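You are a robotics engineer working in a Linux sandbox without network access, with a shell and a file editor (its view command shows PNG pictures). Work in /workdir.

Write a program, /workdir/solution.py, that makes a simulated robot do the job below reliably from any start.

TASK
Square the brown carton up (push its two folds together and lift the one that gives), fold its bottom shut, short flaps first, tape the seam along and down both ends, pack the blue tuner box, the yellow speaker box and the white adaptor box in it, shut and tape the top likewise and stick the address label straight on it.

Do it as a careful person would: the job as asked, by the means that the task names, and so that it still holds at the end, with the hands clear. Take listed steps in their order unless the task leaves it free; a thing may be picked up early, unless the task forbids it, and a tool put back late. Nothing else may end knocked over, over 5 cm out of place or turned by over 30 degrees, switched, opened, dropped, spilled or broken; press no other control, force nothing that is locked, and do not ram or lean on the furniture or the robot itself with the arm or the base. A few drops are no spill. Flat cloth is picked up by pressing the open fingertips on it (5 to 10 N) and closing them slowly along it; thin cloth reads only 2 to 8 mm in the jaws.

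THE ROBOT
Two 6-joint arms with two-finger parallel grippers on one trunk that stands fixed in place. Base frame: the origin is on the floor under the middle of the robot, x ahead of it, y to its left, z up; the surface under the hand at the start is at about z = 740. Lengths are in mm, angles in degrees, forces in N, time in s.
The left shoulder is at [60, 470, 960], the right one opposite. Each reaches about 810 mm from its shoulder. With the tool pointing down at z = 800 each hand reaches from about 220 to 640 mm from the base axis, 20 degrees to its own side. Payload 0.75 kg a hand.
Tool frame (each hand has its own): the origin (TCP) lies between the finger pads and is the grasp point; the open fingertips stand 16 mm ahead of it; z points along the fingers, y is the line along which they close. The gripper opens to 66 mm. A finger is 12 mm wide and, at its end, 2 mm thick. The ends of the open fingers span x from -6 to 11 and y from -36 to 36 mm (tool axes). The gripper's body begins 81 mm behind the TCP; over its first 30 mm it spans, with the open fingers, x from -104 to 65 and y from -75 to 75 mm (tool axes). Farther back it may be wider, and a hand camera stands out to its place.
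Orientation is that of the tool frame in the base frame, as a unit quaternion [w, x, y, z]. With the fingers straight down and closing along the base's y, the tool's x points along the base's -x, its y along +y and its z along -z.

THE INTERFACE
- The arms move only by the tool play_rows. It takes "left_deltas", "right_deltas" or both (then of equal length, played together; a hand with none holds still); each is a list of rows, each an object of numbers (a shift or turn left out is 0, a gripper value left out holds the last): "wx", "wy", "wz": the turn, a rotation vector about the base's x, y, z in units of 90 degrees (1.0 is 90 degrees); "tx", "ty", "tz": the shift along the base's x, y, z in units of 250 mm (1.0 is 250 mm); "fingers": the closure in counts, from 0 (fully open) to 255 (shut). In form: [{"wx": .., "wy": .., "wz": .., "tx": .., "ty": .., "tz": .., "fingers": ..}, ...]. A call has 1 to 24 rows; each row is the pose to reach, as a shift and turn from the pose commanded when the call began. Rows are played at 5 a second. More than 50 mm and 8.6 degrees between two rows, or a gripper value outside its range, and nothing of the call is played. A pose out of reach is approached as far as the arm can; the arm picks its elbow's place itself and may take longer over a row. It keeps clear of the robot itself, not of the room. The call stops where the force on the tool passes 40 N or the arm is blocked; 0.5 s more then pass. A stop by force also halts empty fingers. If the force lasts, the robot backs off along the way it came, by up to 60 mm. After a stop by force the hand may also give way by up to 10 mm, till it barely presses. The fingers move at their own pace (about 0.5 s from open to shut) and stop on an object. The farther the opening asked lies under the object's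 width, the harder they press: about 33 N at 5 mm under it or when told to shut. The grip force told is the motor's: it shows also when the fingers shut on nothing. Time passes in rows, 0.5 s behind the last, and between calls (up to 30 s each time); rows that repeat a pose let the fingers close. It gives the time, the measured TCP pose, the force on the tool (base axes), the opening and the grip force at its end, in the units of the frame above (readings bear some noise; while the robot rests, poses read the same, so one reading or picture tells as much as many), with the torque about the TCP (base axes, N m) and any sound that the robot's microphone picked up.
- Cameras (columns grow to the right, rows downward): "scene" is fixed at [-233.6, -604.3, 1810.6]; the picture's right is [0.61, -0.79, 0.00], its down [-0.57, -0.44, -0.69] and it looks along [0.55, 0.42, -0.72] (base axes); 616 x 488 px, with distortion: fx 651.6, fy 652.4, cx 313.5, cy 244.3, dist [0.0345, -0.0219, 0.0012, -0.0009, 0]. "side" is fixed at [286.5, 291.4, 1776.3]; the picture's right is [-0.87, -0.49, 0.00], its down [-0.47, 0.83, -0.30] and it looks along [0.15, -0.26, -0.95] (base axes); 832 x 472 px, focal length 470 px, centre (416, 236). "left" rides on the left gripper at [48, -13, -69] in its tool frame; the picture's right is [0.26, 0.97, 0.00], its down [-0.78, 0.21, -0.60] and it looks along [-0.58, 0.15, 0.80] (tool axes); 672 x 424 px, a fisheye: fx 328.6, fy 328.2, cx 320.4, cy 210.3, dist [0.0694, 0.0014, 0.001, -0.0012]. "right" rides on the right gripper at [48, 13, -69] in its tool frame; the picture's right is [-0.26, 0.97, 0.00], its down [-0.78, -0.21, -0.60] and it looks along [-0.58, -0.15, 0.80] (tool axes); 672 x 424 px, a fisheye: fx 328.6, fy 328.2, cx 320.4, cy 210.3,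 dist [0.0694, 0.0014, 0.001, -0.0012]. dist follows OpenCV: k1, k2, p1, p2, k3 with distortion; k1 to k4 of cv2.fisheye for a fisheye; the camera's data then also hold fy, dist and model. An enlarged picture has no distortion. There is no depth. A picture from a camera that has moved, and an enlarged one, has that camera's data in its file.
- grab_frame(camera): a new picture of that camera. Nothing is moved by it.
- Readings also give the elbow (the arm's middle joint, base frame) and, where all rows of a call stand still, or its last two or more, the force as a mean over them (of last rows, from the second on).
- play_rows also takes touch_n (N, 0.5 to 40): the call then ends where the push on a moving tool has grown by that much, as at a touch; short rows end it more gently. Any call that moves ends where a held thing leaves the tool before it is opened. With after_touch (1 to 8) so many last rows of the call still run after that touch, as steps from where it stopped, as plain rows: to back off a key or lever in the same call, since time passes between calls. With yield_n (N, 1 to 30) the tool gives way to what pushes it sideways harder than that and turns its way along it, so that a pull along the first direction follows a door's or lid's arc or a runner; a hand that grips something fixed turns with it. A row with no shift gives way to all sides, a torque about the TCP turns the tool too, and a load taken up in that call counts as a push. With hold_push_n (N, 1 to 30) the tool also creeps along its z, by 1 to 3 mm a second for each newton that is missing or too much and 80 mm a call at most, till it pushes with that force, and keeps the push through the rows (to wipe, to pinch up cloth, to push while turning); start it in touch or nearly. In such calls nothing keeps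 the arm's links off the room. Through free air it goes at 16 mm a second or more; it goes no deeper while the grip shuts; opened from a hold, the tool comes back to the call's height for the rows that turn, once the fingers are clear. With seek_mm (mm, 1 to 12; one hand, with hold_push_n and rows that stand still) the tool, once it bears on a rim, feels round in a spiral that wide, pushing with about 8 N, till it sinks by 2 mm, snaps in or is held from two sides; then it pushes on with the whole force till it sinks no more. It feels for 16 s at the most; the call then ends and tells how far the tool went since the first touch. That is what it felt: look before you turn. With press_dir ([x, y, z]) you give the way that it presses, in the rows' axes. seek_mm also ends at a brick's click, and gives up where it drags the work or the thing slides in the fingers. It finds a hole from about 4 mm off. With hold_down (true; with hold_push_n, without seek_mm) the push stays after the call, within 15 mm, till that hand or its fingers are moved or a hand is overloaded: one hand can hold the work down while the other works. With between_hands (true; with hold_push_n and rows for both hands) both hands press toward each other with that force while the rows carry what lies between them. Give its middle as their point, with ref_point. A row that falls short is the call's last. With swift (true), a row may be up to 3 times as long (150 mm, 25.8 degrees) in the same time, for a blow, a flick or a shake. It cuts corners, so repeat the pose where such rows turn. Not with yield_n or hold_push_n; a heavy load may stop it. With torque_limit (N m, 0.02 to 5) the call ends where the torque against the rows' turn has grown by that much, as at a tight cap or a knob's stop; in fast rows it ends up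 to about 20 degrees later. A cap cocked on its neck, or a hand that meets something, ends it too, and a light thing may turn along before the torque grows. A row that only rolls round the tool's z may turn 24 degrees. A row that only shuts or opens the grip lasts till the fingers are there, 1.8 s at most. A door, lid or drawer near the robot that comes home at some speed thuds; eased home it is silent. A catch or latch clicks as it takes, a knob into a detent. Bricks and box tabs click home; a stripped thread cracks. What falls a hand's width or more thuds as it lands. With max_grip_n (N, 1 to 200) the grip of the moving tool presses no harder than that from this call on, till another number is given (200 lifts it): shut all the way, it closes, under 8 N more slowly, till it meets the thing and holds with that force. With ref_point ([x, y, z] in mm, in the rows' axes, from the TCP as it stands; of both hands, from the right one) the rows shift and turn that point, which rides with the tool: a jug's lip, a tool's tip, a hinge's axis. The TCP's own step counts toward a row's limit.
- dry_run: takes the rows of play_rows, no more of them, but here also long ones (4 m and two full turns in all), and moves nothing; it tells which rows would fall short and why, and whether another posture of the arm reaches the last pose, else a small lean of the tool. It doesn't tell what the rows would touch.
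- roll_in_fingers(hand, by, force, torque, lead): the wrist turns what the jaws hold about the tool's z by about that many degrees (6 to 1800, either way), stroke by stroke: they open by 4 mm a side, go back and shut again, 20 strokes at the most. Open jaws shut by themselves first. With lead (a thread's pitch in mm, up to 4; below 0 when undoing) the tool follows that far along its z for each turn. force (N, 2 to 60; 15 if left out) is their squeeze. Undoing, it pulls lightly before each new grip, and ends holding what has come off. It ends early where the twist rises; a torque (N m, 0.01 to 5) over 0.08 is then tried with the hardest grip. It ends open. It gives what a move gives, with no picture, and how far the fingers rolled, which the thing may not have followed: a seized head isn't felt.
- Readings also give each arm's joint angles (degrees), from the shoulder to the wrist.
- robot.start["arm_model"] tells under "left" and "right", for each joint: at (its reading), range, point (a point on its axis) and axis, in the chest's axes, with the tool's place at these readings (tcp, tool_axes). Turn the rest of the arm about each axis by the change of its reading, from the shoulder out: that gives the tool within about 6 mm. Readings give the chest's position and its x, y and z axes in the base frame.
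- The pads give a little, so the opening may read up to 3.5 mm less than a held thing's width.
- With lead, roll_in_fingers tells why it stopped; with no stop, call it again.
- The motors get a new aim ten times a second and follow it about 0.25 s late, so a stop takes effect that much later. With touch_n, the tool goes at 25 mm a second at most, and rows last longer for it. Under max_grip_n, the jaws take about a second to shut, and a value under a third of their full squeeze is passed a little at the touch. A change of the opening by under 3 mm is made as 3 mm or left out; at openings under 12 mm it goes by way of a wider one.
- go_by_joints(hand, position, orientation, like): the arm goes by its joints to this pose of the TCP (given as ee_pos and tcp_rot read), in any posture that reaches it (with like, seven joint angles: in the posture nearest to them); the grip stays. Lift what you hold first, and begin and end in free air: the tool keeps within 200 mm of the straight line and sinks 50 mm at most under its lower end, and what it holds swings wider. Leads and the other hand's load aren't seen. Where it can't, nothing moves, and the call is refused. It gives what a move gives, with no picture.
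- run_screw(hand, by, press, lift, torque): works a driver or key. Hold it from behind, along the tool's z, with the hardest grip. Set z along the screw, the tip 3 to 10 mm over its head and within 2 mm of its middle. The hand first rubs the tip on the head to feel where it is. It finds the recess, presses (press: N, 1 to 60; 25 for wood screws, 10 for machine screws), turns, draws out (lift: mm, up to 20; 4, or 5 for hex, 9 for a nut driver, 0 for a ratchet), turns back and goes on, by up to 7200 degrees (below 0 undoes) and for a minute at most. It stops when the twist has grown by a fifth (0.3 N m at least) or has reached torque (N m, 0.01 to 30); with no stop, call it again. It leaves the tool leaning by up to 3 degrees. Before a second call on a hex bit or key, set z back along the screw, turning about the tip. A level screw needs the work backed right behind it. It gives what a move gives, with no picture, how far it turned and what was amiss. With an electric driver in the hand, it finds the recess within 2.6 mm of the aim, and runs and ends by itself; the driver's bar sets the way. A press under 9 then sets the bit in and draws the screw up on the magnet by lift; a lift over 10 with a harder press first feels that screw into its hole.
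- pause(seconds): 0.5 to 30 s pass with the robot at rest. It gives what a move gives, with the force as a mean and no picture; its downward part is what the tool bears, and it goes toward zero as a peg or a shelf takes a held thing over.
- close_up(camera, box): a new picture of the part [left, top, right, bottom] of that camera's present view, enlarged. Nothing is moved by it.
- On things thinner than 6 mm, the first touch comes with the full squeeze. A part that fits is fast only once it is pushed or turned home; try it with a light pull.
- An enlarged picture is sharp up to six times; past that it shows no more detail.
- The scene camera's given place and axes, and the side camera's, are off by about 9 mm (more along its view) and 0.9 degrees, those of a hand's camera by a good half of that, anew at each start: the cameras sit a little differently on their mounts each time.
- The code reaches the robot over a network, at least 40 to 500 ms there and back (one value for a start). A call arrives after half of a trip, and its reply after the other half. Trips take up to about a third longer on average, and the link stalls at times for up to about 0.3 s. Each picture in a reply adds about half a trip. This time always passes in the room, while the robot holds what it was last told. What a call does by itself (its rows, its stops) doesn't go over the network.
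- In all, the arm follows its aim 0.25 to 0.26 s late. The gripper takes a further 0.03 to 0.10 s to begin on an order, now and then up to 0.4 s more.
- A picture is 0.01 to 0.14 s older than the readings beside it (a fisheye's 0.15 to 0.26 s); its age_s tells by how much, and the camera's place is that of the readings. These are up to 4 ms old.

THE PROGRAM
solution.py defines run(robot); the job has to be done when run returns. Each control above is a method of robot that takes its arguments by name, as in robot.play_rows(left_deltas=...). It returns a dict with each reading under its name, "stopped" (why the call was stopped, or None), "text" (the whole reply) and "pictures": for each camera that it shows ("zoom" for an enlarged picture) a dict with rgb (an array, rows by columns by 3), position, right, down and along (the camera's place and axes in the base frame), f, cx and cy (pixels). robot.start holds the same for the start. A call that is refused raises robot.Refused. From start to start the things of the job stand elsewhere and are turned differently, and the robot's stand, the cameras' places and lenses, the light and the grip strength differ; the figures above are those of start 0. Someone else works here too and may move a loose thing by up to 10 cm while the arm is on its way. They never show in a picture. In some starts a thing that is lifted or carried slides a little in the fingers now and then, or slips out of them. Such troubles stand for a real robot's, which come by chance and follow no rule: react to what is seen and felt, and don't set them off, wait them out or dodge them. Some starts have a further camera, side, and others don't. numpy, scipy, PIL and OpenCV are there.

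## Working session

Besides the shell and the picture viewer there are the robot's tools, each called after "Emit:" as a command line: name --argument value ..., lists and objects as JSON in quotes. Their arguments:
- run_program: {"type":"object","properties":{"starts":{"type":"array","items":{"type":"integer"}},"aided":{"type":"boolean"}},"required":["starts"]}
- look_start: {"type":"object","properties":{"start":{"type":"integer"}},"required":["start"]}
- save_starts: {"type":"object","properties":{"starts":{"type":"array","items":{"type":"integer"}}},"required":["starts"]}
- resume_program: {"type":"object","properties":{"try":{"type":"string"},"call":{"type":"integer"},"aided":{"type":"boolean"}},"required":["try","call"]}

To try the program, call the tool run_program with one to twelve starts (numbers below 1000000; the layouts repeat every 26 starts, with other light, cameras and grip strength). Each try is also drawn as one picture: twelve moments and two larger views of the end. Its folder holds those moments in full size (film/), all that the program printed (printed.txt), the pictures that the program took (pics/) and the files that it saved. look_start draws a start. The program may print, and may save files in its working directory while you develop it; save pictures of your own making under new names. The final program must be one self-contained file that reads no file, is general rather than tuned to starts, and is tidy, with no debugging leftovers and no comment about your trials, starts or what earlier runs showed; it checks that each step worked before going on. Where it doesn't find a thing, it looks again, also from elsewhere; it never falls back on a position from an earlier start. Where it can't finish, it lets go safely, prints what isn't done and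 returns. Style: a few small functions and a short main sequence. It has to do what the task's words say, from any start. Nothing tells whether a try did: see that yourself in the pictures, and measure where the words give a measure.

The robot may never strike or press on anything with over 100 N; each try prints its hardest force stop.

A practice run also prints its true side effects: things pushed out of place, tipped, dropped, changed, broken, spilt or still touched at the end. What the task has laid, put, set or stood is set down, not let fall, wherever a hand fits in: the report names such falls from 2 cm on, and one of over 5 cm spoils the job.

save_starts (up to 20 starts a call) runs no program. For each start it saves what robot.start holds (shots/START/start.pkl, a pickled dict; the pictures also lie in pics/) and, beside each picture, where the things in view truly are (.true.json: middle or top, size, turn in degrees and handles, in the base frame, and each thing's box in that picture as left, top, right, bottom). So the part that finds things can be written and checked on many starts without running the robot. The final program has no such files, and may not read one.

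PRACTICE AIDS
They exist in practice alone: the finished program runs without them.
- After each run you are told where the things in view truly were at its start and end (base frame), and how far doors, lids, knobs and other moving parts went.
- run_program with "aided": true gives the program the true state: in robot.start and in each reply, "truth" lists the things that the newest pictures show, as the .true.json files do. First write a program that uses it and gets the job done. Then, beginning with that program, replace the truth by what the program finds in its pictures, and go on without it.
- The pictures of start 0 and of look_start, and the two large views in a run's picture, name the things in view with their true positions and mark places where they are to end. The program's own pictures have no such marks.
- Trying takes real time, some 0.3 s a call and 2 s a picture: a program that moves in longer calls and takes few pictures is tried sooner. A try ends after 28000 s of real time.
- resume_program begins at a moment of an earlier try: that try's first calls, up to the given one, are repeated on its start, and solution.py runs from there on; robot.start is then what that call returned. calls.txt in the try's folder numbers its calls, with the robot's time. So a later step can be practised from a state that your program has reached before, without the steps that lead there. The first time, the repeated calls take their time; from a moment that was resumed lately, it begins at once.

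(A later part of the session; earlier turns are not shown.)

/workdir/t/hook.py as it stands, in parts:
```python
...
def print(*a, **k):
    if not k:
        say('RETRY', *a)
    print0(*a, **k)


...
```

```bash
cd /workdir; cat p/g_flaps.py
```

```text
from f_carton import *


# ---------------------------------------------------------------- moving the square carton

def carry(bot, goal, lift):
    """Takes the carton by its upright front flap and sets it down at the goal."""
    start, right = bot.carton.frame, bot.right
    grasp = hand(put(panel(FRONT), [FLAP - 27, 0, 0]), 90, 25, 180)
    way = [up(blend(start, goal, share), lift) @ grasp for share in np.linspace(0, 1, 4)]
    with changing(bot, goal):
        bot.travel(right, up(start @ grasp, 55), start @ grasp, *way, gap=46)
        bot.move(right.to(start @ grasp), mm=12)
        pinch_flaps(bot, [right])
        bot.move(right.to(*way), mm=12, deg=4)
        bot.move(right.to(goal @ grasp), mm=4, rest=1)
        bot.grip([right], 46)
        bot.move(right.to(up(right.goal(), 42)), mm=15)


def bring(bot, place, lift):
    goal = resting(bot, place)
    for _ in range(3):
        if not near(bot.carton.frame, goal, 18, 6):
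            carry(bot, goal, lift)
    check(near(bot.carton.frame, goal, 30, 10), 'the carton does not come along')


def bring_to_tape(bot, lift):
    if bot.carton.angles[1 + FRONT] < 20:
        bring(bot, in_lane(bot, 400, -30, 144) @ rz(57), lift)


def turn_back(bot):
    """Turns the taped carton, between both hands, till its seam runs across the table again, and slides it along the seam."""
    start, middle = bot.carton.frame, bot.lane[1, 3]
    turned, goal = (resting(bot, shift(start[0, 3], y)) for y in (start[1, 3], np.clip(-30, middle - 10, middle + 10)))

    def ends(frame, off=0.0):
        askew = np.clip(sin(yaw_of(frame)) / 0.73, 0, 1)
        return frame @ hand([0, 129 + off, 0], -90, 28), frame @ hand([0, -128 - off, 0], 90 - 42 * askew, 54 - 9 * askew, -40 * askew)
    way = [ends(blend(start, turned, share)) for share in (0.25, 0.5, 0.75, 1)] + [ends(goal)]
    with changing(bot, goal):
        for arm, gap, *poses in zip(bot.arms, (OPEN, 0), ends(start, 30), *way):
            bot.travel(arm, up(poses[0], 60), *poses, gap=gap)
        bot.move(*(arm.to(T) for arm, T in zip(bot.arms, ends(start, 20))), mm=20, free=True)
        bot.move(*(arm.to(T, push=-6 * arm.side * start[:3, 1]) for arm, T in zip(bot.arms, ends(start))), mm=6)
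        bot.move(*(arm.to(*poses, push=-6 * arm.side * Y) for arm, *poses in zip(bot.arms, *way[:-1])), mm=12, deg=4, rest=2)
        bot.move(*(arm.to(T) for arm, T in zip(bot.arms, way[-1])), mm=10, rest=1)
        bot.move(*(arm.to(T, up(T, 90), push=NONE) for arm, T in zip(bot.arms, ends(goal, 22))), mm=12)
    check(abs(yaw_of(bot.carton.frame)) < 20, 'the carton is not turned back')


def quarter_turn(bot, spot, lean, roll, x):
    """Pinches the carton's ends at `spot` and rolls it a quarter turn toward the robot: the left hand turns it, the right is its pivot."""
    start, (left, right) = bot.carton.frame, bot.arms
    seam, pivot = start[:3, 1], put(start, [spot[0], 0, spot[1]])

    def rolled(angle, height, there=1):
        turn = about(pivot, twist(np.r_[NONE, -angle * seam]))
        return resting(bot, shift(*there * ([x, bot.lane[1, 3] - 12] - pivot[:2])) @ turn @ start, height)

    def ends(frame, off=0.0):
        return (frame @ hand([spot[0], 124 + off + 6 * abs(sin(lean)), spot[1]], -90, 90 + lean, roll),
                hand(put(frame, [spot[0], -125 - off, spot[1]]), yaw_of(start) + 90, 78))
    goal = rolled(90, 0)
    way = [ends(frame) for frame in [rolled(0, 14, 0)] + [rolled(angle, 14) for angle in (0, 22, 45, 60, 75, 90)]]
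    with changing(bot, goal, give=(1, 1, 1, 1, 1, 3)):
        for arm, gap, *poses in zip(bot.arms, (OPEN, 0), ends(start, 18), *way):
            bot.travel(arm, up(poses[0], 70), *poses, gap=gap, bend=-arm.side)
        bot.move(*(arm.to(T) for arm, T in zip(bot.arms, ends(start, 16))), mm=15, free=True)
        bot.move(*(arm.to(T, push=-14 * arm.side * seam) for arm, T in zip(bot.arms, ends(start))), mm=3, rest=1)
        bot.move(*(arm.to(*poses) for arm, *poses in zip(bot.arms, *way)), mm=6, deg=4)
        bot.move(*(arm.to(T) for arm, T in zip(bot.arms, ends(goal))), mm=4, rest=1)
        bot.move(*(arm.to(T, push=NONE) for arm, T in zip(bot.arms, ends(goal, 15))), mm=5)
        bot.move(*(arm.to(up(T, 70)) for arm, T in zip(bot.arms, ends(goal, 18))), mm=20)


def lay_down(bot):
    if stands(bot.carton):
        quarter_turn(bot, (35, -5), 0, 0, 410)
    check(not stands(bot.carton), 'the carton does not lie on its side')


def set_upright(bot):
    carton = bot.carton
    if carton.frame[2, 2] > -0.5:
        quarter_turn(bot, (30, -26), 12, 180, 375)
    check(carton.frame[2, 2] < -0.5, 'the carton does not stand on its bottom')
    carton.frame, carton.angles = carton.frame @ ry(180), np.array([180 - carton.angles[0], 0, 0, 0, 0, 90])


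# ---------------------------------------------------------------- folding the flaps

POKE_GAPS = 0, 44, 0, 44


def poke(frame, side, angle, radius=65, off=2.0):
    """The fingers on the outside of an upper flap that stands at this angle. A short flap is pushed
    with the edge of one pad, as its friction keeps the open tube from folding flat again."""
    spot = put(panel(side, 90, angle), [radius, 0, -off])
    if side % 2:
        way = side - 2
        return frame @ hand(spot, 90 * way, np.interp(angle, (90, 125), (38, 25)), 90 * way) @ shift(y=way * POKE_GAPS[side] / 2)
    return frame @ hand(spot, 40 if side == FRONT else 230, 40, 180)


def pokes(frame, side, angles):
    return [poke(frame, side, angle, np.interp(angle, (45, 90), (68, 60))) for angle in angles]


def reach_flap(bot, arm, side):
    frame = bot.carton.frame
    bot.travel(arm, poke(frame, side, 0, 125, 28), *pokes(frame, side, (0, 45, 100)), gap=POKE_GAPS[side])
    bot.move(arm.to(poke(frame, side, 0, 68, 22)), free=True)


def fold_pair(bot, sides, furthest):
    """Folds two facing flaps in at once, so that the pushes cancel, and lets them spring back."""
    frame = bot.carton.frame
    for arm, side in zip(bot.arms, sides):
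        reach_flap(bot, arm, side)
    bot.move(*(arm.to(*pokes(frame, side, np.minimum((0, 20, 45, 70, 100, 125), most))) for arm, side, most in zip(bot.arms, sides, furthest)), mm=9)
    bot.move(*(arm.to(*pokes(frame, side, np.minimum((100, 70, 45), most)), poke(frame, side, 25, 120))
               for arm, side, most in zip(bot.arms, sides, furthest)), mm=14)


def crease(bot, arms):
    """Pinches each arm's short flap flat against its wall; after that it stays down by itself."""
    def astride(arm, depth):
        return bot.carton.frame @ hand(put(panel(2 - arm.side), [-depth, 0, 0]) + 6 * X, 0, 12)
    for arm in arms:
        bot.travel(arm, astride(arm, -105), astride(arm, 30), gap=OPEN)
    bot.move(*(arm.to(astride(arm, -45)) for arm in arms), free=True)
    bot.move(*(arm.to(astride(arm, 30)) for arm in arms), mm=10)
    for gap in (27, 10, OPEN):
        bot.grip(arms, gap)
    bot.move(*(arm.to(astride(arm, -105)) for arm in arms), mm=15)


def fold_short_flaps(bot, arms):
    """Folds both short flaps in, and creases those of these arms."""
    carton, give = bot.carton, (1, 3, 8, 3, 8, 0)
    furthest, folded, creased = np.transpose([(125, 62, 97) if arm in arms else (98, 50, 50) for arm in bot.arms])
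    if min(carton.angles[SHORT]) < 30:
        with changing(bot, upper=(0, folded[0], 0, folded[1]), give=give):
            fold_pair(bot, (LEFT, RIGHT), furthest)
    check(min(carton.angles[SHORT]) > 30, 'the short flaps are not folded')
    with changing(bot, upper=(0, creased[0], 0, creased[1]), give=give):
        crease(bot, arms)
    check(carton.angles[1 + RIGHT] > 78, 'the short flaps do not stay down')


def fold_bottom_short_flaps(bot):
    fold_short_flaps(bot, bot.arms)


def fold_top_short_flaps(bot):
    """The boxes lie under the left flap, so only the right one can be creased."""
    fold_short_flaps(bot, [bot.right])


def holding(frame, height, along=72):
    """The open left fingers, one on each long flap."""
    return frame @ hand([0, along, TOP + height], -90, 43)


def hold_shut(bot):
    frame, left = bot.carton.frame, bot.left
    bot.travel(left, holding(frame, 100), holding(frame, 0), gap=OPEN)
    bot.move(left.to(holding(frame, 0)), mm=8)
    bot.move(left.to(left.q, push=-12 * Z), rest=2)
    check(left.at()[2, 3] - left.goal()[2, 3] < 18, 'the long flaps do not go down')
    bot.carton.angles[1:5] = 88


def see_shut(bot):
    """The right hand looks at the carton that the left one holds."""
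    bot.carton.angles[LONG] = 0
    see_carton(bot, upper=88, give=(1, 1, 1, 1, 1, 0), arms=[bot.right])
    check(min(bot.carton.angles[LONG]) > 75, 'the long flaps are not shut')


def fold_bottom_long_flaps(bot):
    bring_to_tape(bot, 12)
    with changing(bot, upper=(48, 95, 48, 95), give=(1, 10, 1, 10, 1, 0)):
        fold_pair(bot, (BACK, FRONT), (100, 100))
    check(min(bot.carton.angles[LONG]) > 30, 'the long flaps are not folded')


def fold_top_long_flaps(bot):
    """The left hand keeps its short flap down till the right one has folded the front flap over it. It ends holding both long flaps."""
    bring_to_tape(bot, 4)
    frame, (left, right) = bot.carton.frame, bot.arms

    def press(angle, radius):
        return frame @ hand(put(panel(LEFT, 90, angle), [radius, 0, -2]) + 30 * X, 180, 10, 180)
    with changing(bot, upper=(48, 85, 48, 92), give=(1, 15, 3, 15, 3, 0), holding_on=True):
        bot.travel(left, up(press(30, 65), 70), press(30, 65), press(99, 58), gap=0)
        reach_flap(bot, right, FRONT)
        bot.move(left.to(press(30, 65)), mm=20, free=True)
        bot.move(left.to(press(55, 62), press(80, 60), press(99, 58)), mm=8)
        bot.move(left.to(left.q, push=-18 * Z), rest=2)
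        bot.move(right.to(*pokes(frame, FRONT, (0, 20, 45, 70, 90))), mm=8)
        bot.move(right.to(right.q, push=-18 * Z), rest=2)
        bot.move(left.to(press(88, 58), up(press(88, 58), 90), push=NONE), mm=15)
        bot.carton.angles[1:5] = 88, 90, 0, 90
        reach_flap(bot, left, BACK)
        bot.move(left.to(*pokes(frame, BACK, (0, 20, 45, 70, 100))), mm=8)
        bot.move(left.to(*pokes(frame, BACK, (70, 45)), poke(frame, BACK, 25, 120)), mm=12)
        bot.carton.angles[1 + BACK] = 48
        hold_shut(bot)
        bot.move(right.to(poke(frame, FRONT, 70), poke(frame, FRONT, 45, 110), push=NONE), mm=12)
        see_shut(bot)
```

```bash
cd /workdir; sed -n '/^  #192 /,/^  #205 /p' runs/079_start31/log.txt | sed -e 's/  */ /g' | cut -c1-150; sed -n '/^  #359 /,$p' runs/079_start31/log.txt | grep -v -E "bend_over|withdraw" | sed -e 's/  */ /g' -e 's/run_tape\///' | cut -c1-165 | head -70; echo; grep -E "tape_last_end|tape_end|unwring| tape_top l" runs/079_start48/log.txt | sed -e 's/  */ /g' | sed -n '6,18p' | cut -c1-150
```

```text
 #192 t443 level_gun/grip r tip[537 -148 1174] e[2 0 -1][0 0 0] gap21.8/25 q[22 8 101 -59 -41 55] 
 #193 t445 run_tape/withdraw r tip[537 -148 1174] e[2 0 -1][0 0 0] gap21.8/25 q[22 8 101 -59 -41 55] 
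 #194 t446 run_tape/withdraw r tip[537 -148 1174] e[2 0 -2][0 0 0] gap21.8/25 q[22 8 101 -59 -41 55] 
 #195 t447 run_tape/withdraw r tip[535 -147 1225] e[0 1 0][0 0 0] gap21.8/25 q[22 5 94 -69 -37 68] 
 #196 t449 run_tape/withdraw r tip[536 -147 1274] e[1 1 -1][0 0 0] gap21.8/25 q[22 5 85 -82 -35 84] 
 #197 t452 bend_over/travel r tip[463 -401 1320] e[4 -1 -4][0 1 0] gap21.8/26 q[9 -29 120 -2 -20 2] 
 #198 t454 travel/bend_over r tip[470 -399 1270] e[-1 -2 0][0 0 0] gap21.8/26 q[9 -30 120 -7 -6 7] 
 #199 t454 travel/bend_over r tip[470 -398 1238] e[-2 -1 -1][0 0 0] gap21.8/25 q[10 -30 121 -1 2 1] 
 #200 t456 travel/bend_over r tip[457 -402 1173] e[-2 -3 -3][0 0 0] gap21.8/25 q[10 -30 121 0 20 0] 
 #201 t460 lay_gun/travel r tip[311 -425 1039] e[-3 0 -1][0 0 0] gap21.8/25 q[10 -30 120 0 75 0] 
RETRY lay_gun again: a pose is out of reach
 #202 t461 lay_gun/travel r tip[310 -425 1040] e[-3 0 0][0 0 0] gap21.8/25 q[10 -31 120 0 75 0] 
 #203 t465 lay_gun/travel r tip[476 -466 1073] e[2 1 2][0 0 0] gap21.8/25 q[1 6 77 0 90 91] 
 #204 t469 lay_gun/travel r tip[578 -541 1011] e[1 0 2][0 1 0] gap21.8/25 q[-8 39 38 0 105 171] 
 #205 t471 run_tape/lay_gun r tip[578 -540 926] e[1 0 7][0 0 0] gap21.8/25 q[-8 36 59 0 85 171] 
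 #359 t794 tape_end/roll r tip[615 -118 1072] e[1 -1 -3][0 0 0] gap21.8/25 q[20 33 83 -57 -53 54] 
 #360 t796 tape_end/roll r tip[607 -113 1073] e[0 1 -1][0 -1 0] gap21.8/25 q[20 32 85 -56 -52 55] P[-3 2 0] 
 #361 t797 tape_end/roll r tip[606 -113 1074] e[-1 1 0][0 0 0] gap25.0/25 q[21 31 85 -56 -52 66] P[-5 3 0] rip 
 #362 t800 tape_end/roll r tip[606 -111 1104] e[-1 4 -5][-1 -1 0] gap25.9/25 q[21 29 83 -60 -49 75] P[-5 3 0] rip 
 #363 t801 unwring/roll r tip[605 -106 1108] e[-1 3 -3][0 1 0] gap21.8/25 q[21 29 82 -60 -49 57] 
 #364 t804 tape_first_end/roll r tip[602 -106 1163] e[1 0 -2][0 0 0] gap21.8/24 q[21 25 77 -68 -45 66] 
GUN #367 tape_first_end tcp in gun [-51.8 -18. -21.8] droop -5.8 twist -1.3 roller [188.1 29.8 -43.3] (est [194.7 35. -25.8])
 roller in carton [ -12.1 -145.2 40.2] True 0.53 est droop -4.0 tcp [-57. -17. -9.7]
 #368 t807 tape_top/roll r tip[575 -91 1161] e[1 -1 -2][0 0 0] gap21.8/24 q[24 21 83 -68 -42 65] 
 #369 t809 tape_top/roll r tip[574 -90 1138] e[0 0 -1][0 0 0] gap21.8/25 q[24 22 86 -63 -43 58] P[0 0 -9] rip 
FELT [-2.3 0. 0.2]
 #370 t811 tape_top/roll r tip[538 -71 1137] e[-2 1 -2][0 1 0] gap21.8/25 q[29 18 92 -59 -41 54] P[-1 1 -9] rip 
 #371 t813 tape_top/roll r tip[485 -44 1137] e[-2 0 -1][0 0 0] gap21.8/24 q[36 13 100 -48 -37 43] P[-1 1 -9] rip 
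 #372 t816 tape_top l tip[337 -2 992] e[1 -3 17][-2 -1 -1] gap65.9/0 q[70 15 92 -42 44 66] 
 #373 t819 tape_top/travel l tip[372 24 1046] e[2 -3 15][-2 0 0] gap0.0/19 q[49 12 83 20 51 -26] 
 #374 t822 tape_top/travel l tip[448 12 989] e[3 -5 19][-2 1 -1] gap0.0/19 q[35 30 76 61 57 -88] 
 #375 t824 tape_top l tip[444 16 935] e[-1 0 5][-1 2 -1] gap0.0/20 q[34 33 82 65 53 -95] P[0 0 -14] 
 #376 t828 tape_top/roll r tip[396 3 1136] e[-2 1 -2][0 1 0] gap21.8/24 q[50 7 108 -24 -31 23] P[-1 1 -9] rip,rip,rip 
FELT [-1. 0. 0.1]
 #377 t829 tape_top/roll r tip[362 20 1139] e[-2 0 -1][0 0 0] gap21.8/24 q[56 6 110 -14 -30 9] P[-1 1 -9] rip 
 #378 t833 tape_last_end/roll r tip[310 48 1138] e[0 -1 -3][0 1 0] gap21.8/25 q[65 5 110 2 -29 -15] 
 #379 t836 tape_last_end/roll r tip[247 81 1112] e[0 0 -2][0 1 0] gap21.8/25 q[75 9 110 19 -33 -51] 
 #380 t839 tape_last_end/roll r tip[209 100 1068] e[0 -1 -3][0 1 0] gap21.8/25 q[81 15 111 25 -40 -69] 
 #381 t840 tape_end/roll r tip[201 101 1066] e[-1 0 0][1 1 0] gap21.8/25 q[82 15 111 26 -42 -71] 
 #382 t842 tape_end/roll r tip[211 97 1064] e[2 0 -1][0 1 0] gap22.7/25 q[81 15 112 23 -41 -72] P[3 -2 0] 
 #383 t843 tape_end/roll r tip[212 96 1064] e[3 -1 -2][0 2 0] gap25.9/25 q[81 15 112 24 -41 -83] P[5 -3 0] rip 
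 #384 t846 tape_end/roll r tip[214 95 1036] e[6 -2 0][1 2 -1] gap25.9/25 q[80 18 114 22 -46 -84] P[5 -3 0] rip 
 #385 t849 tape_last_end/roll r tip[271 69 1072] e[9 -4 -1][0 -1 -1] gap26.2/25 q[72 13 114 13 -41 -56] P[5 -3 0] rip,snap 
 #386 t850 tape_last_end/roll r tip[240 84 1066] e[0 -1 -2][0 1 0] gap26.2/25 q[76 14 113 17 -42 -51] 
 #387 t854 tape_last_end/roll r tip[276 68 1175] e[2 1 -3][0 1 0] gap25.0/25 q[70 4 104 17 -22 -42] 
 #388 t858 tape_last_end/roll r tip[410 -4 1249] e[0 0 -2][0 0 0] gap23.0/25 q[47 2 92 -62 -17 57] 
 #389 t860 tape/run_tape l tip[448 15 983] e[3 -2 13][-1 1 0] gap0.0/19 q[34 30 78 61 56 -88] 
 #390 t865 travel l tip[369 467 1090] e[0 -2 11][-1 -1 0] gap65.9/0 q[0 -21 104 1 81 0] 
 #395 t877 lay_gun/travel r tip[313 -427 1040] e[-1 -1 0][0 0 0] gap21.8/25 q[10 -30 120 0 75 0] 
 #396 t881 lay_gun/travel r tip[465 -468 1074] e[-1 -1 1][0 0 1] gap21.8/24 q[0 4 79 0 90 91] 
 #397 t884 lay_gun/travel r tip[565 -540 1022] e[-1 0 0][0 1 0] gap21.8/25 q[-8 35 42 0 104 170] 
 #398 t887 lay_gun r tip[565 -542 931] e[0 -1 -1][0 0 0] gap21.8/25 q[-8 33 63 0 84 171] 
 #399 t890 lay_gun r tip[517 -544 863] e[2 -2 13][0 -1 0] gap21.8/25 q[-9 26 89 0 64 170] 
 #400 t894 lay_gun r tip[481 -543 761] e[2 0 5][0 -1 0] gap21.8/25 q[-10 32 102 0 46 169] 
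 #401 t895 lay_gun/grip r tip[480 -543 760] e[1 0 4][0 0 0] gap51.8/0 q[-10 32 102 0 46 169] 
 #402 t897 lay_gun r tip[479 -543 858] e[1 0 2][0 0 0] gap51.8/0 q[-10 21 98 0 61 168] 
 #403 t900 see_carton/travel l tip[342 119 1179] e[1 0 8][-1 0 1] gap65.9/0 q[42 18 42 21 108 12] 
 #404 t905 see_carton/travel r tip[479 -339 1024] e[1 0 1][0 0 0] gap65.9/0 q[12 12 78 11 85 80] 
 #405 t909 see_carton/travel r tip[344 -212 1178] e[0 -2 3][0 0 0] gap65.9/0 q[31 4 61 21 107 0] 
FIND #407 see/see_carton carton at [445 -56 877] yaw 64.6 moved [12 -7 0][0 0 2] [88 88 88 88 88 0] found 0.84 0.71 cpu 1.3 | true-est [-5 -10 -1] rot [ 0. 0. -0.6] 
PEEK #408 true-est [-5 -10 -1] rot [ 0. 0. -0.6] res 0 wall [88] b:89 95 90 95 t:0 -1 0 -
== 7 turn_back from call 409 t 912
 #410 t915 turn_back/travel l tip[300 10 944] e[-2 -2 7][0 0 0] gap65.9/0 q[71 19 88 -24 54 56] 
 #417 t926 see_carton/travel l tip[355 93 1176] e[2 -2 5][-1 0 1] gap65.9/0 q[44 29 23 21 115 16] 
 #418 t927 see_carton/travel r tip[357 -235 1175] e[1 1 0][0 0 0] gap65.9/0 q[27 4 62 22 109 -4] 
FIND #420 see/see_carton carton at [445 -57 877] yaw 64.7 moved [0 18 0][0 0 65] [88 88 88 87 88 0] found 0.20 0.83 cpu 1.4 | true-est [-5 -9 -1] rot [ 0. 0. -0.8] r
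RETRY turn_back again: a pose is out of reach
 #421 t933 turn_back/travel l tip[299 10 943] e[-2 -1 5][0 0 0] gap65.9/0 q[71 19 89 -25 54 56] 
 #428 t944 see_carton/travel l tip[354 93 1172] e[1 -1 1][0 0 0] gap65.9/0 q[44 27 28 20 113 15] 
 #429 t945 see_carton/travel r tip[356 -236 1175] e[0 0 0][0 0 0] gap65.9/0 q[27 4 62 22 108 -4] 
FIND #431 see/see_carton carton at [445 -57 877] yaw 64.7 moved [0 19 0][0 0 65] [88 87 88 86 88 0] found 0.10 0.86 cpu 1.4 | true-est [-4 -10 -1] rot [ 0. 0. -0.8] 
RETRY turn_back again: a pose is out of reach
 #432 t951 turn_back/travel l tip[302 11 938] e[1 0 0][0 0 0] gap65.9/0 q[70 20 89 -24 54 56] 
 #439 t962 see_carton/travel l tip[353 94 1171] e[1 0 0][0 0 0] gap65.9/0 q[44 28 27 21 114 15] 
 #440 t963 see_carton/travel r tip[356 -236 1175] e[0 0 0][0 0 0] gap65.9/0 q[26 4 62 22 108 -4] 
FIND #442 see/see_carton carton at [445 -57 877] yaw 64.7 moved [0 18 0][0 0 65] [88 86 88 86 88 0] found 0.15 0.86 cpu 1.3 | true-est [-4 -10 -1] rot [ 0. 0. -0.8] 
RETRY turn_back again: a pose is out of reach
 #443 t968 turn_back/travel l tip[298 10 936] e[-4 -1 -1][0 0 0] gap65.9/0 q[71 20 89 -24 54 57] 
 #450 t979 see_carton/travel l tip[352 95 1172] e[0 1 1][0 0 0] gap65.9/0 q[44 26 29 20 113 15] 
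 #451 t980 see_carton/travel r tip[356 -236 1175] e[0 0 0][0 0 0] gap65.9/0 q[27 4 62 22 108 -4] 
FIND #453 see/see_carton carton at [445 -56 877] yaw 64.5 moved [0 19 0][0 0 65] [88 86 88 86 88 0] found 0.19 0.84 cpu 1.3 | true-est [-5 -10 -1] rot [ 0. 0. -0.6] 
FAILED 7 turn_back Trouble('a pose is out of reach') attempt:34/turn_back:1205/travel:826/check:24
RETRY failed in turn_back Trouble('a pose is out of reach')
PEEK #454 true-est [-5 -10 -1] rot [ 0. 0. -0.6] res 1 wall [88] b:89 95 90 95 t:0 -1 0 -

 #223 t517 tape_last_end/roll r tip[287 78 1141] e[0 1 -1][0 1 0] gap21.8/32 q[73 12 106 25 -41 -36] 
 #224 t520 tape_last_end/roll r tip[228 118 1118] e[-1 0 2][0 1 0] gap21.8/33 q[81 17 102 30 -43 -61] 
 #225 t524 tape_last_end/roll r tip[194 143 1072] e[1 0 0][0 1 0] gap21.8/32 q[85 23 100 31 -45 -75] 
 #226 t525 tape_end/roll r tip[185 144 1067] e[-1 0 0][0 1 0] gap21.8/32 q[86 24 101 32 -46 -77] 
 #227 t526 tape_end/roll r tip[192 138 1070] e[0 -1 3][1 2 0] gap22.1/33 q[85 22 102 31 -46 -79] P[3 -2 0] rip 
 #228 t528 tape_end/roll r tip[193 137 1071] e[1 -2 4][2 2 0] gap25.0/33 q[85 22 102 31 -46 -89] P[4 -3 0] 
 #229 t530 tape_end/roll r tip[195 139 1038] e[3 0 1][1 2 0] gap25.6/33 q[85 26 103 29 -50 -91] P[5 -3 0] rip 
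 #230 t534 tape_last_end/roll r tip[249 105 1075] e[6 -3 1][-1 -1 0] gap25.6/33 q[78 20 107 24 -49 -64] P[5 -3 0] rip,snap 
 #231 t535 tape_last_end/roll r tip[220 123 1069] e[-2 0 -1][0 0 0] gap25.6/33 q[82 22 105 27 -49 -60] 
 #232 t539 tape_last_end/roll r tip[254 101 1179] e[0 1 0][0 0 0] gap24.6/33 q[78 11 99 33 -34 -58] 
 #233 t543 tape_last_end/roll r tip[379 12 1252] e[0 1 -1][0 0 0] gap23.0/33 q[57 2 97 4 -19 -9] 
 #496 t1143 tape_end/roll r tip[570 -128 995] e[0 -1 0][0 0 0] gap21.8/32 q[23 34 103 -35 -63 28] 
 #497 t1144 tape_end/roll r tip[564 -124 997] e[2 -1 1][0 -1 0] gap21.8/33 q[24 33 104 -34 -64 29] P[-3 2 0] rip 
```

```bash
cd /workdir; ls runs/079_start31/film runs/079_start31/peek*; python3 dev/mont.py 079_start31 film/07 film/08 film/09 film/1 peek_3 peek_4 -c 3 -s .8
```

```text
runs/079_start31/peek_021.jpg
runs/079_start31/peek_052.jpg
runs/079_start31/peek_069.jpg
runs/079_start31/peek_104.jpg
runs/079_start31/peek_131.jpg
runs/079_start31/peek_159.jpg
runs/079_start31/peek_408.jpg
runs/079_start31/peek_454.jpg

runs/079_start31/film:
00_0s.png
01_65s.png
02_92s.png
03_134s.png
04_172s.png
05_247s.png
06_307s.png
07_432s.png
08_533s.png
09_731s.png
10_858s.png
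11_982s.png
/workdir/runs/079_start31 7 (1536, 1170)
```

View /tmp/m.png

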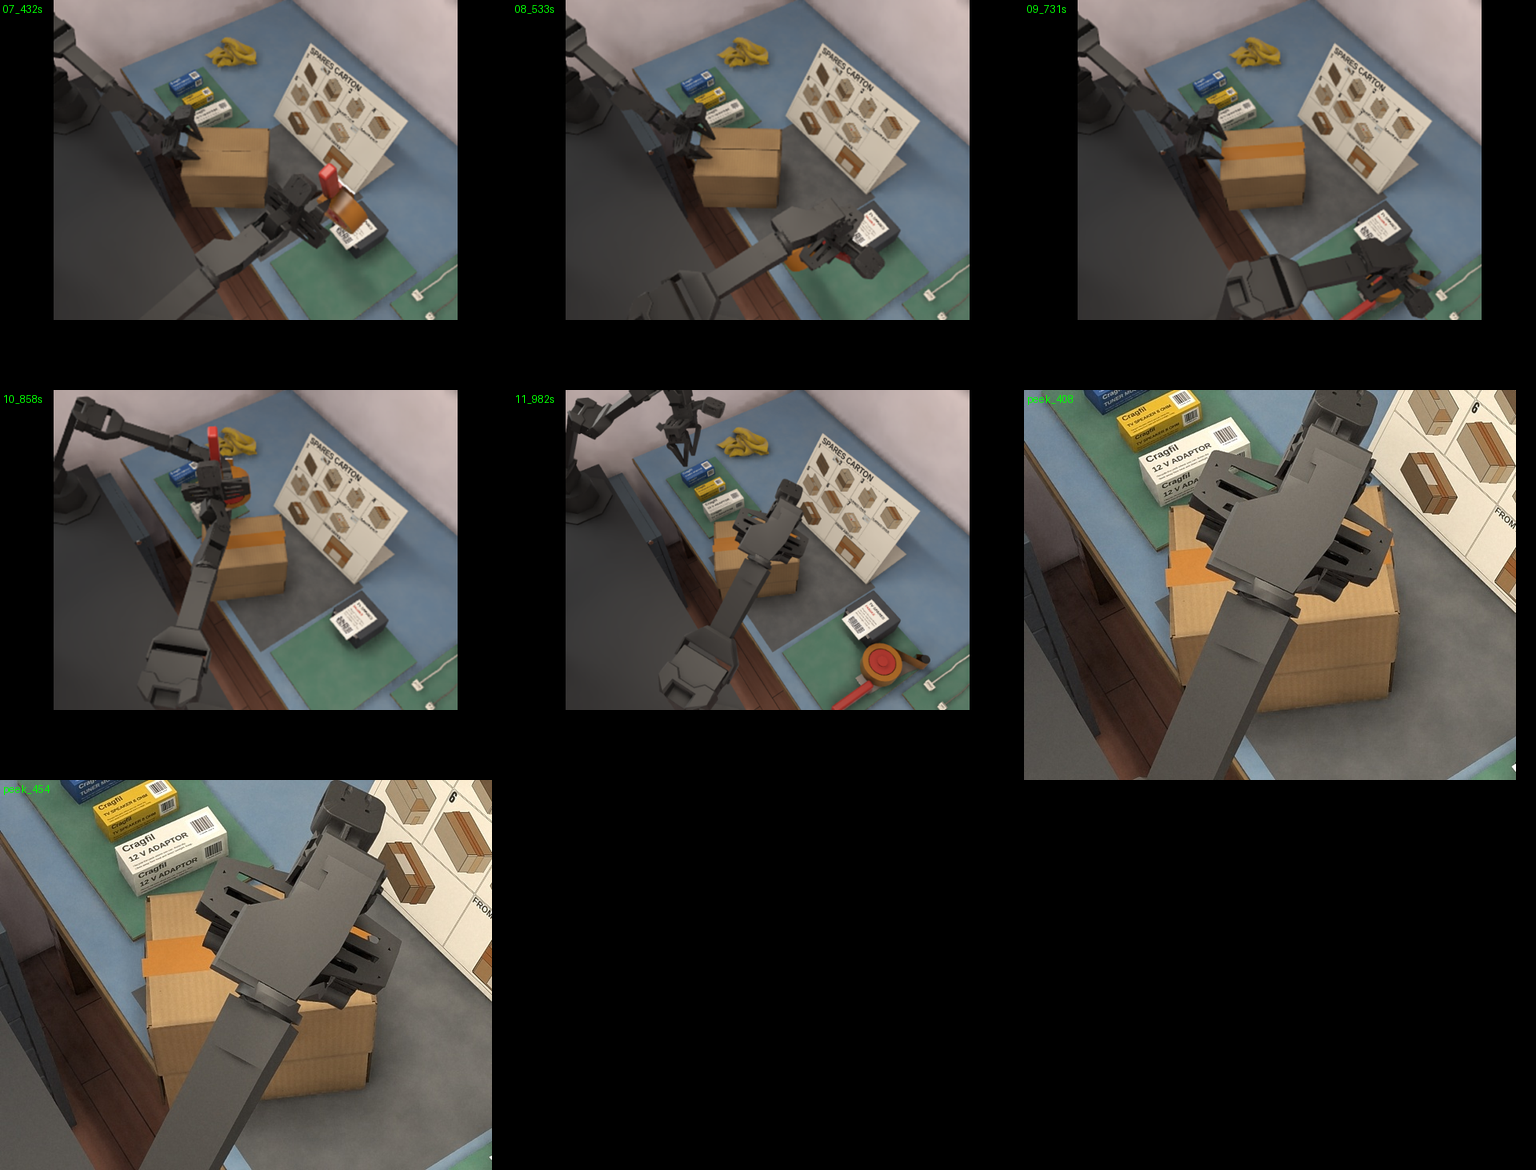

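```bash
cd /workdir; grep -E " l tip" runs/079_start31/log.txt | sed -e 's/  */ /g' | awk '{n=substr($1,2)+0; if (n>95 && n<270) print}' | cut -c1-130 | sed -e 's/gap[^ ]* //'; echo; for d in runs/07[389]_start*; do echo -n "$(basename $d): "; grep -E "(hold_shut|tape_top/travel|tape_top) l tip" $d/log.txt | sed -e 's/.* e\[[-0-9]* [-0-9]* \([-0-9]*\)\].*P\[.*/(\1)/' -e 's/.* e\[[-0-9]* [-0-9]* \([-0-9]*\)\].*/\1/' | tr '\n' ' '; echo; done
```

```text
 #96 t236 shear/grip l tip[491 44 991] e[-1 -1 -2][0 0 0] q[33 34 61 39 65 113] 
 #97 t237 square/shear l tip[491 44 1042] e[-1 -1 -1][0 0 0] q[33 34 51 36 73 119] 
 #98 t240 see_carton/travel l tip[386 98 1120] e[0 1 1][0 0 0] q[39 18 55 22 92 48] 
 #99 t244 see_carton/travel l tip[311 168 1171] e[0 1 -1][0 0 0] q[44 5 59 11 106 -9] 
 #106 t256 reach_flap/travel l tip[405 133 1062] e[0 2 0][0 0 0] q[31 8 85 34 70 23] 
 #107 t257 fold_pair/reach_flap l tip[406 126 1004] e[0 1 -1][0 0 0] q[31 11 93 37 61 17] 
 #110 t267 fold_short_flaps/fold_pair l tip[408 47 912] e[1 -3 11][-1 -1 1] q[44 27 81 22 55 34] 
 #111 t270 fold_short_flaps/fold_pair l tip[406 54 1049] e[0 -1 2][0 0 0] q[40 17 75 31 65 32] 
 #112 t273 see_carton/travel l tip[314 166 1173] e[1 1 1][0 0 0] q[44 6 58 11 107 -8] 
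 #116 t281 crease/travel l tip[412 121 1028] e[-1 0 -1][0 0 0] q[49 22 64 -9 87 49] 
 #118 t285 fold_short_flaps/crease l tip[411 120 969] e[-1 0 0][0 0 0] q[49 22 75 -9 76 50] 
 #119 t287 fold_short_flaps/crease l tip[413 117 901] e[0 -3 7][-1 -1 0] q[49 25 84 -10 63 53] 
 #120 t289 crease/grip l tip[408 113 897] e[-4 -7 3][-1 0 0] q[49 25 84 -10 63 53] 
 #121 t290 crease/grip l tip[409 114 895] e[-3 -6 1][-1 0 0] q[49 25 84 -10 62 53] STOP stopped in row 2 (left hand): th
 #122 t291 crease/grip l tip[409 114 896] e[0 0 1][0 0 0] q[49 25 84 -10 63 53] STOP stopped in row 1 (left hand): the h
 #123 t293 crease/grip l tip[411 114 898] e[1 0 2][0 0 0] q[49 25 84 -10 62 53] STOP stopped in row 4 (right hand): the 
 #124 t295 crease/grip l tip[412 114 898] e[1 0 1][0 0 0] q[49 25 84 -10 62 53] 
 #125 t296 crease/grip l tip[412 113 901] e[1 -1 3][0 0 0] q[49 25 84 -10 62 53] 
 #126 t299 fold_short_flaps/crease l tip[413 119 1043] e[1 -1 14][-1 -1 0] q[49 21 63 -9 87 48] 
 #127 t302 see_carton/travel l tip[315 165 1185] e[2 -1 13][-1 0 0] q[44 8 54 13 109 -8] 
 #141 t327 see_carton/travel l tip[305 136 1170] e[-2 -1 -2][0 0 0] q[49 10 53 11 108 -5] 
 #145 t336 reach_flap/travel l tip[390 79 1103] e[0 0 -2][0 0 0] q[42 15 63 19 80 73] 
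 #146 t339 reach_flap/travel l tip[466 64 1052] e[1 0 -1][0 0 0] q[37 19 72 27 58 135] 
 #147 t341 fold_pair/reach_flap l tip[463 59 997] e[2 0 1][0 0 0] q[37 21 80 30 50 131] 
 #151 t353 fold_bottom_long_flaps/fold_pair l tip[415 -13 929] e[-2 -4 9][-1 -1 0] q[48 27 85 31 34 134] 
 #152 t356 fold_bottom_long_flaps/fold_pair l tip[422 -1 1038] e[0 0 1][0 0 0] q[46 21 71 21 52 145] 
 #153 t360 see_carton/travel l tip[360 58 1111] e[-2 1 2][0 0 0] q[48 15 61 15 82 65] 
 #154 t363 see_carton/travel l tip[307 134 1173] e[-1 0 1][0 0 0] q[49 11 52 10 108 -5] 
 #161 t376 hold_shut/travel l tip[344 8 1030] e[0 -1 0][0 0 0] q[67 11 89 -31 46 48] 
 #162 t379 run_tape/hold_shut l tip[344 5 942] e[0 -3 12][-1 -1 0] q[67 16 100 -45 32 65] 
 #163 t380 run_tape/hold_shut l tip[343 7 933] e[-1 -1 3][0 0 -1] q[67 17 100 -45 32 65] P[0 0 -12] 
 #266 t592 run_tape/tape_top l tip[318 25 1006] e[5 -6 30][-3 -2 -1] q[69 6 103 -41 37 60] 
 #267 t595 tape_top/travel l tip[360 49 1052] e[3 -5 28][-3 0 -1] q[47 8 87 24 54 -35] 
 #268 t598 tape_top/travel l tip[430 30 1004] e[6 -4 34][-3 1 -2] q[33 28 77 62 65 -93] 
 #269 t600 run_tape/tape_top l tip[424 36 936] e[1 2 5][-1 2 -1] q[33 31 84 65 60 -100] P[0 0 -14] 

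073_start27: 12 (3) -1 -2 -3 (4) 6 (4) 0 -2 (4) 
073_start29: 11 (5) 2 1 4 (6) 5 (5) 0 -1 (6) 
073_start30: 12 (3) 0 0 6 (5) 8 (4) 0 1 (6) 
073_start32: 12 (4) 1 0 4 (5) 7 (4) -1 0 (5) 
073_start33: 13 (4) 0 0 2 (6) 6 (5) -1 0 (7) 
073_start37: 12 (3) -2 -1 -1 (4) 7 (4) 3 1 (5) 
073_start38: 11 (3) 1 0 0 (5) 4 (4) -1 -1 (6) 
073_start41: 12 (6) 0 0 3 (7) 7 (6) 0 -1 (7) 
073_start44: 11 (3) -1 1 4 (6) 
073_start54: 12 (4) -2 0 -2 (3) 5 (3) -2 0 (5) 
078_start34: 11 (4) 1 -1 1 (5) 6 (5) 1 2 (6) 
078_start35: 11 (4) 14 (4) 12 (3) 12 (4) 
078_start38: 11 (3) -1 0 0 (5) 5 (4) 1 0 (6) 
078_start39: 14 (5) 0 1 3 (6) 5 (5) -3 -1 (7) 
078_start40: 11 (4) 1 0 1 (5) 6 (5) 2 1 (6) 
078_start42: 12 (5) -2 0 4 (6) 7 (6) 0 0 (8) 
078_start44: 11 (4) -1 -1 1 (6) 5 (4) -1 1 (6) 
078_start46: 12 (2) 2 0 1 (4) 5 (1) 0 -2 (5) 
078_start47: 12 (5) -1 -1 1 (6) 6 (5) 1 -1 (6) 
078_start48: 
079_start26: 12 (4) 0 -1 4 (6) 5 (4) 1 0 (5) 
079_start31: 12 (3) 30 28 34 (5) 16 (5) 17 15 19 (5) 
079_start35: 12 (4) -2 0 1 (5) 5 (4) -1 1 (6) 
079_start45: 11 (4) 0 0 2 (5) 4 (4) -2 0 (5) 
079_start48: 12 (6) -1 0 2 (7) 7 (7) -2 -2 (7) 
079_start49: 13 (3) -1 0 0 (4) 6 (4) -1 0 (5) 
079_start50: 12 (4) 2 0 2 (5) 5 (4) 0 -2 (6) 
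079_start51: 13 (5) -2 2 3 (6) 6 (6) -1 0 (7) 
```

```bash
cd /workdir; cat > solution.py <<'E'
import numpy as np
def run(robot):
    def show(tag, r):
        print(tag, r['left_ee_pos'], r['right_ee_pos'], r['stopped'])
    def wiggle(tag):
        rows = [dict(tz=z / 250) for z in (20, 40, 60, 60, 40, 20, 0, 0, 0)]
        show(tag, robot.play_rows(left_deltas=rows))
    wiggle('a'); wiggle('b')
    for k in range(3):
        r = robot.play_rows(right_deltas=[dict(tz=-15 * (i + 1) / 250) for i in range(24)]); show('down', r)
        r = robot.play_rows(right_deltas=[dict(tz=-3 * (i + 1) / 250) for i in range(24)]); show('down', r)
        if k == 0: print(r['text'][:600])
        wiggle('after')
        r = robot.play_rows(right_deltas=[dict(tz=15 * (i + 1) / 250) for i in range(20)])
    for k in range(2):
        r = robot.play_rows(right_deltas=[dict(tx=45 * (i + 1) / 250) for i in range(16)]); show('far', r)
        if k == 0: print(r['text'][:600])
        wiggle('after')
E
```

```text
(no output)
```

Emit:
run_program --starts '[0]' --aided true

```text
start 0: the program ran to its end; ended at 59 s after 18 calls; force stops 6, the hardest at 47 N; side effects: none; picture: runs/080_start0/film.png
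truly, at the start (base frame, mm): brown carton middle [432.0, -24.0, 742.0], turned -88.0 degrees; blue tuner box middle [438.0, 407.0, 768.0], turned 5.0 degrees; brown carton inside top [387.0, -26.0, 829.0], turned -88.0 degrees; yellow speaker box middle [440.0, 312.0, 766.0], turned 1.0 degrees; white adaptor box middle [442.0, 212.0, 772.0], turned -2.0 degrees; address label middle [522.0, -402.0, 823.0], turned -89.0 degrees; order board middle [440.0, 302.0, 744.0], turned 1.0 degrees; brown carton front bottom flap middle [338.0, -27.0, 742.0], turned to -0.0 degrees (shut 90.0, open 0.0); brown carton back bottom flap middle [343.0, -197.0, 752.0], turned to 0.1 degrees (shut 90.0, open 0.0); brown carton left bottom flap middle [341.0, 8.0, 749.0], turned to 0.1 degrees (shut 90.0, open 0.0); brown carton back wall middle [437.0, -194.0, 752.0], turned to 178.0 degrees (shut 90.0, open 0.0); brown carton left wall middle [431.0, 11.0, 749.0], turned to 2.0 degrees (shut 90.0, open 0.0); brown carton right bottom flap middle [348.0, -232.0, 745.0], turned to -0.1 degrees (shut 90.0, open 0.0); brown carton right wall middle [438.0, -230.0, 745.0], turned to 2.0 degrees (shut 90.0, open 0.0); brown carton left top flap middle [521.0, 14.0, 749.0], turned to 0.1 degrees (shut 90.0, open 0.0); brown carton front top flap middle [526.0, -21.0, 742.0], turned to -0.0 degrees (shut 90.0, open 0.0)
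truly, at the end (base frame, mm): brown carton middle [458.0, 13.0, 742.0], turned -87.0 degrees; blue tuner box middle [438.0, 408.0, 768.0], turned 5.0 degrees; brown carton inside top [413.0, 11.0, 829.0], turned -87.0 degrees; yellow speaker box middle [441.0, 313.0, 766.0], turned 2.0 degrees; white adaptor box middle [443.0, 213.0, 772.0], turned -2.0 degrees; address label middle [522.0, -402.0, 823.0], turned -89.0 degrees; order board middle [441.0, 303.0, 744.0], turned 2.0 degrees; brown carton left bottom flap middle [366.0, 44.0, 749.0], turned to 0.1 degrees (shut 90.0, open 0.0); brown carton left wall middle [456.0, 48.0, 749.0], turned to 2.0 degrees (shut 90.0, open 0.0); brown carton front bottom flap middle [364.0, 9.0, 742.0], turned to 0.1 degrees (shut 90.0, open 0.0); brown carton back wall middle [466.0, -157.0, 752.0], turned to 178.0 degrees (shut 90.0, open 0.0); brown carton left top flap middle [546.0, 52.0, 749.0], turned to 0.1 degrees (shut 90.0, open 0.0); brown carton back bottom flap middle [372.0, -161.0, 751.0], turned to 0.4 degrees (shut 90.0, open 0.0); brown carton front top flap middle [552.0, 17.0, 742.0], turned to 0.0 degrees (shut 90.0, open 0.0); brown carton back top flap middle [559.0, -153.0, 752.0], turned to 0.1 degrees (shut 90.0, open 0.0); brown carton right wall middle [467.0, -192.0, 745.0], turned to 2.0 degrees (shut 90.0, open 0.0)
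truly, parts that move: brown carton front bottom flap turns from 90 (shut) to 0 (open) degrees: -0 at the start, -0 to 0.1 on the way, 0.1 at the end; brown carton back bottom flap turns from 90 (shut) to 0 (open) degrees: 0.1 at the start, 0.1 to 0.5 on the way, 0.4 at the end; brown carton left bottom flap turns from 90 (shut) to 0 (open) degrees: 0.1 at the start, 0.1 to 0.1 on the way, 0.1 at the end; brown carton back wall turns from 90 (shut) to 0 (open) degrees: 178 at the start, 178 to 178 on the way, 178 at the end; brown carton left wall turns from 90 (shut) to 0 (open) degrees: 2 at the start, 2 to 2 on the way, 2 at the end; brown carton right bottom flap turns from 90 (shut) to 0 (open) degrees: -0.1 at the start, -0.1 to -0.1 on the way, -0.1 at the end; brown carton right wall turns from 90 (shut) to 0 (open) degrees: 2 at the start, 2 to 2 on the way, 2 at the end; brown carton left top flap turns from 90 (shut) to 0 (open) degrees: 0.1 at the start, 0.1 to 0.1 on the way, 0.1 at the end
ter the stop); the commanded pose is now the measured one
time: 12.8
left_ee_pos: [371.4, 192.0, 1019.9]
left_tcp_rot: [-0.004, 0.0, 1.0, 0.004]
left_force: [-2.4, 2.7, -1.7]
left_ft_torque: [-0.18, -0.14, 0.01]
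left_finger_gap: 66.1
left_grip_force: 0.1
left_joint angles: [41.8, 12.0, 0.0, 82.1, -0.1, 86.6, 41.8]
left_elbow: [150.0, 390.1, 1241.0]
right_ee_pos: [347.5, -83.4, 771.1]
right_tcp_rot: [0.016, 0.002, 1.0, 0.022]
right_force: [1.8, 2.6, 5.7]
right_ft_torque: [-0.31, 0.08, -0.01]
right_finger_gap: 66.1
right_grip_force: 0.0
right_joint angles: [53.3, 39.0, 0.0, 89.1, 0.1, 48.9, 53.5]
right_elbow: [200.0, -281.0, 1155.9]
right joints allow 
after [371.8, 191.2, 1023.1] [347.5, -83.5, 771.2] None
down [371.5, 191.6, 1021.1] [352.5, -76.3, 772.5] stopped in row 24 (right hand): the force on the tool passed its limit at 46 N (the readings are from after the stop); the commanded pose is now the measured one
down [371.4, 191.6, 1021.0] [358.7, -68.3, 774.0] stopped in row 13 (right hand): the force on the tool passed its limit at 40 N (the readings are from after the stop); the commanded pose is now the measured one
after [372.7, 190.6, 1026.2] [358.6, -68.3, 774.1] None
down [372.3, 191.7, 1024.7] [369.8, -53.2, 777.0] stopped in row 24 (right hand): the force on the tool passed its limit at 44 N (the readings are from after the stop); the commanded pose is now the measured one
down [372.3, 191.6, 1024.9] [374.4, -46.8, 778.3] stopped in row 15 (right hand): the force on the tool passed its limit at 40 N (the readings are from after the stop); the commanded pose is now the measured one
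after [372.6, 191.1, 1026.6] [374.3, -46.9, 778.5] None
far [372.2, 191.7, 1025.4] [441.5, -42.4, 1081.1] None
time: 53.2
left_ee_pos: [372.2, 191.7, 1025.4]
left_tcp_rot: [-0.003, -0.001, 1.0, 0.005]
left_force: [2.5, -2.8, 1.4]
left_ft_torque: [0.09, 0.12, -0.02]
left_finger_gap: 66.1
left_grip_force: 0.1
left_joint angles: [41.8, 12.1, 0.0, 80.8, -0.1, 87.8, 41.8]
left_elbow: [150.1, 388.9, 1240.9]
right_ee_pos: [441.5, -42.4, 1081.1]
right_tcp_rot: [0.083, 0.005, 0.99, 0.114]
right_force: [-9.3, -8.5, -5.2]
right_ft_torque: [0.2, -0.21, -0.04]
right_finger_gap: 66.1
right_grip_force: 0.0
right_joint angles: [47.7, 44.5, 0.0, 17.5, 1.7, 101.9, 48.9]
right_elbow: [230.1, -283.0, 1132.0]
right hand ou
after [373.2, 190.8, 1026.8] [441.7, -42.4, 1080.6] None
far [373.1, 190.9, 1026.6] [443.0, -42.5, 1076.7] None
after [373.3, 190.8, 1024.1] [443.2, -42.6, 1076.9] None
```

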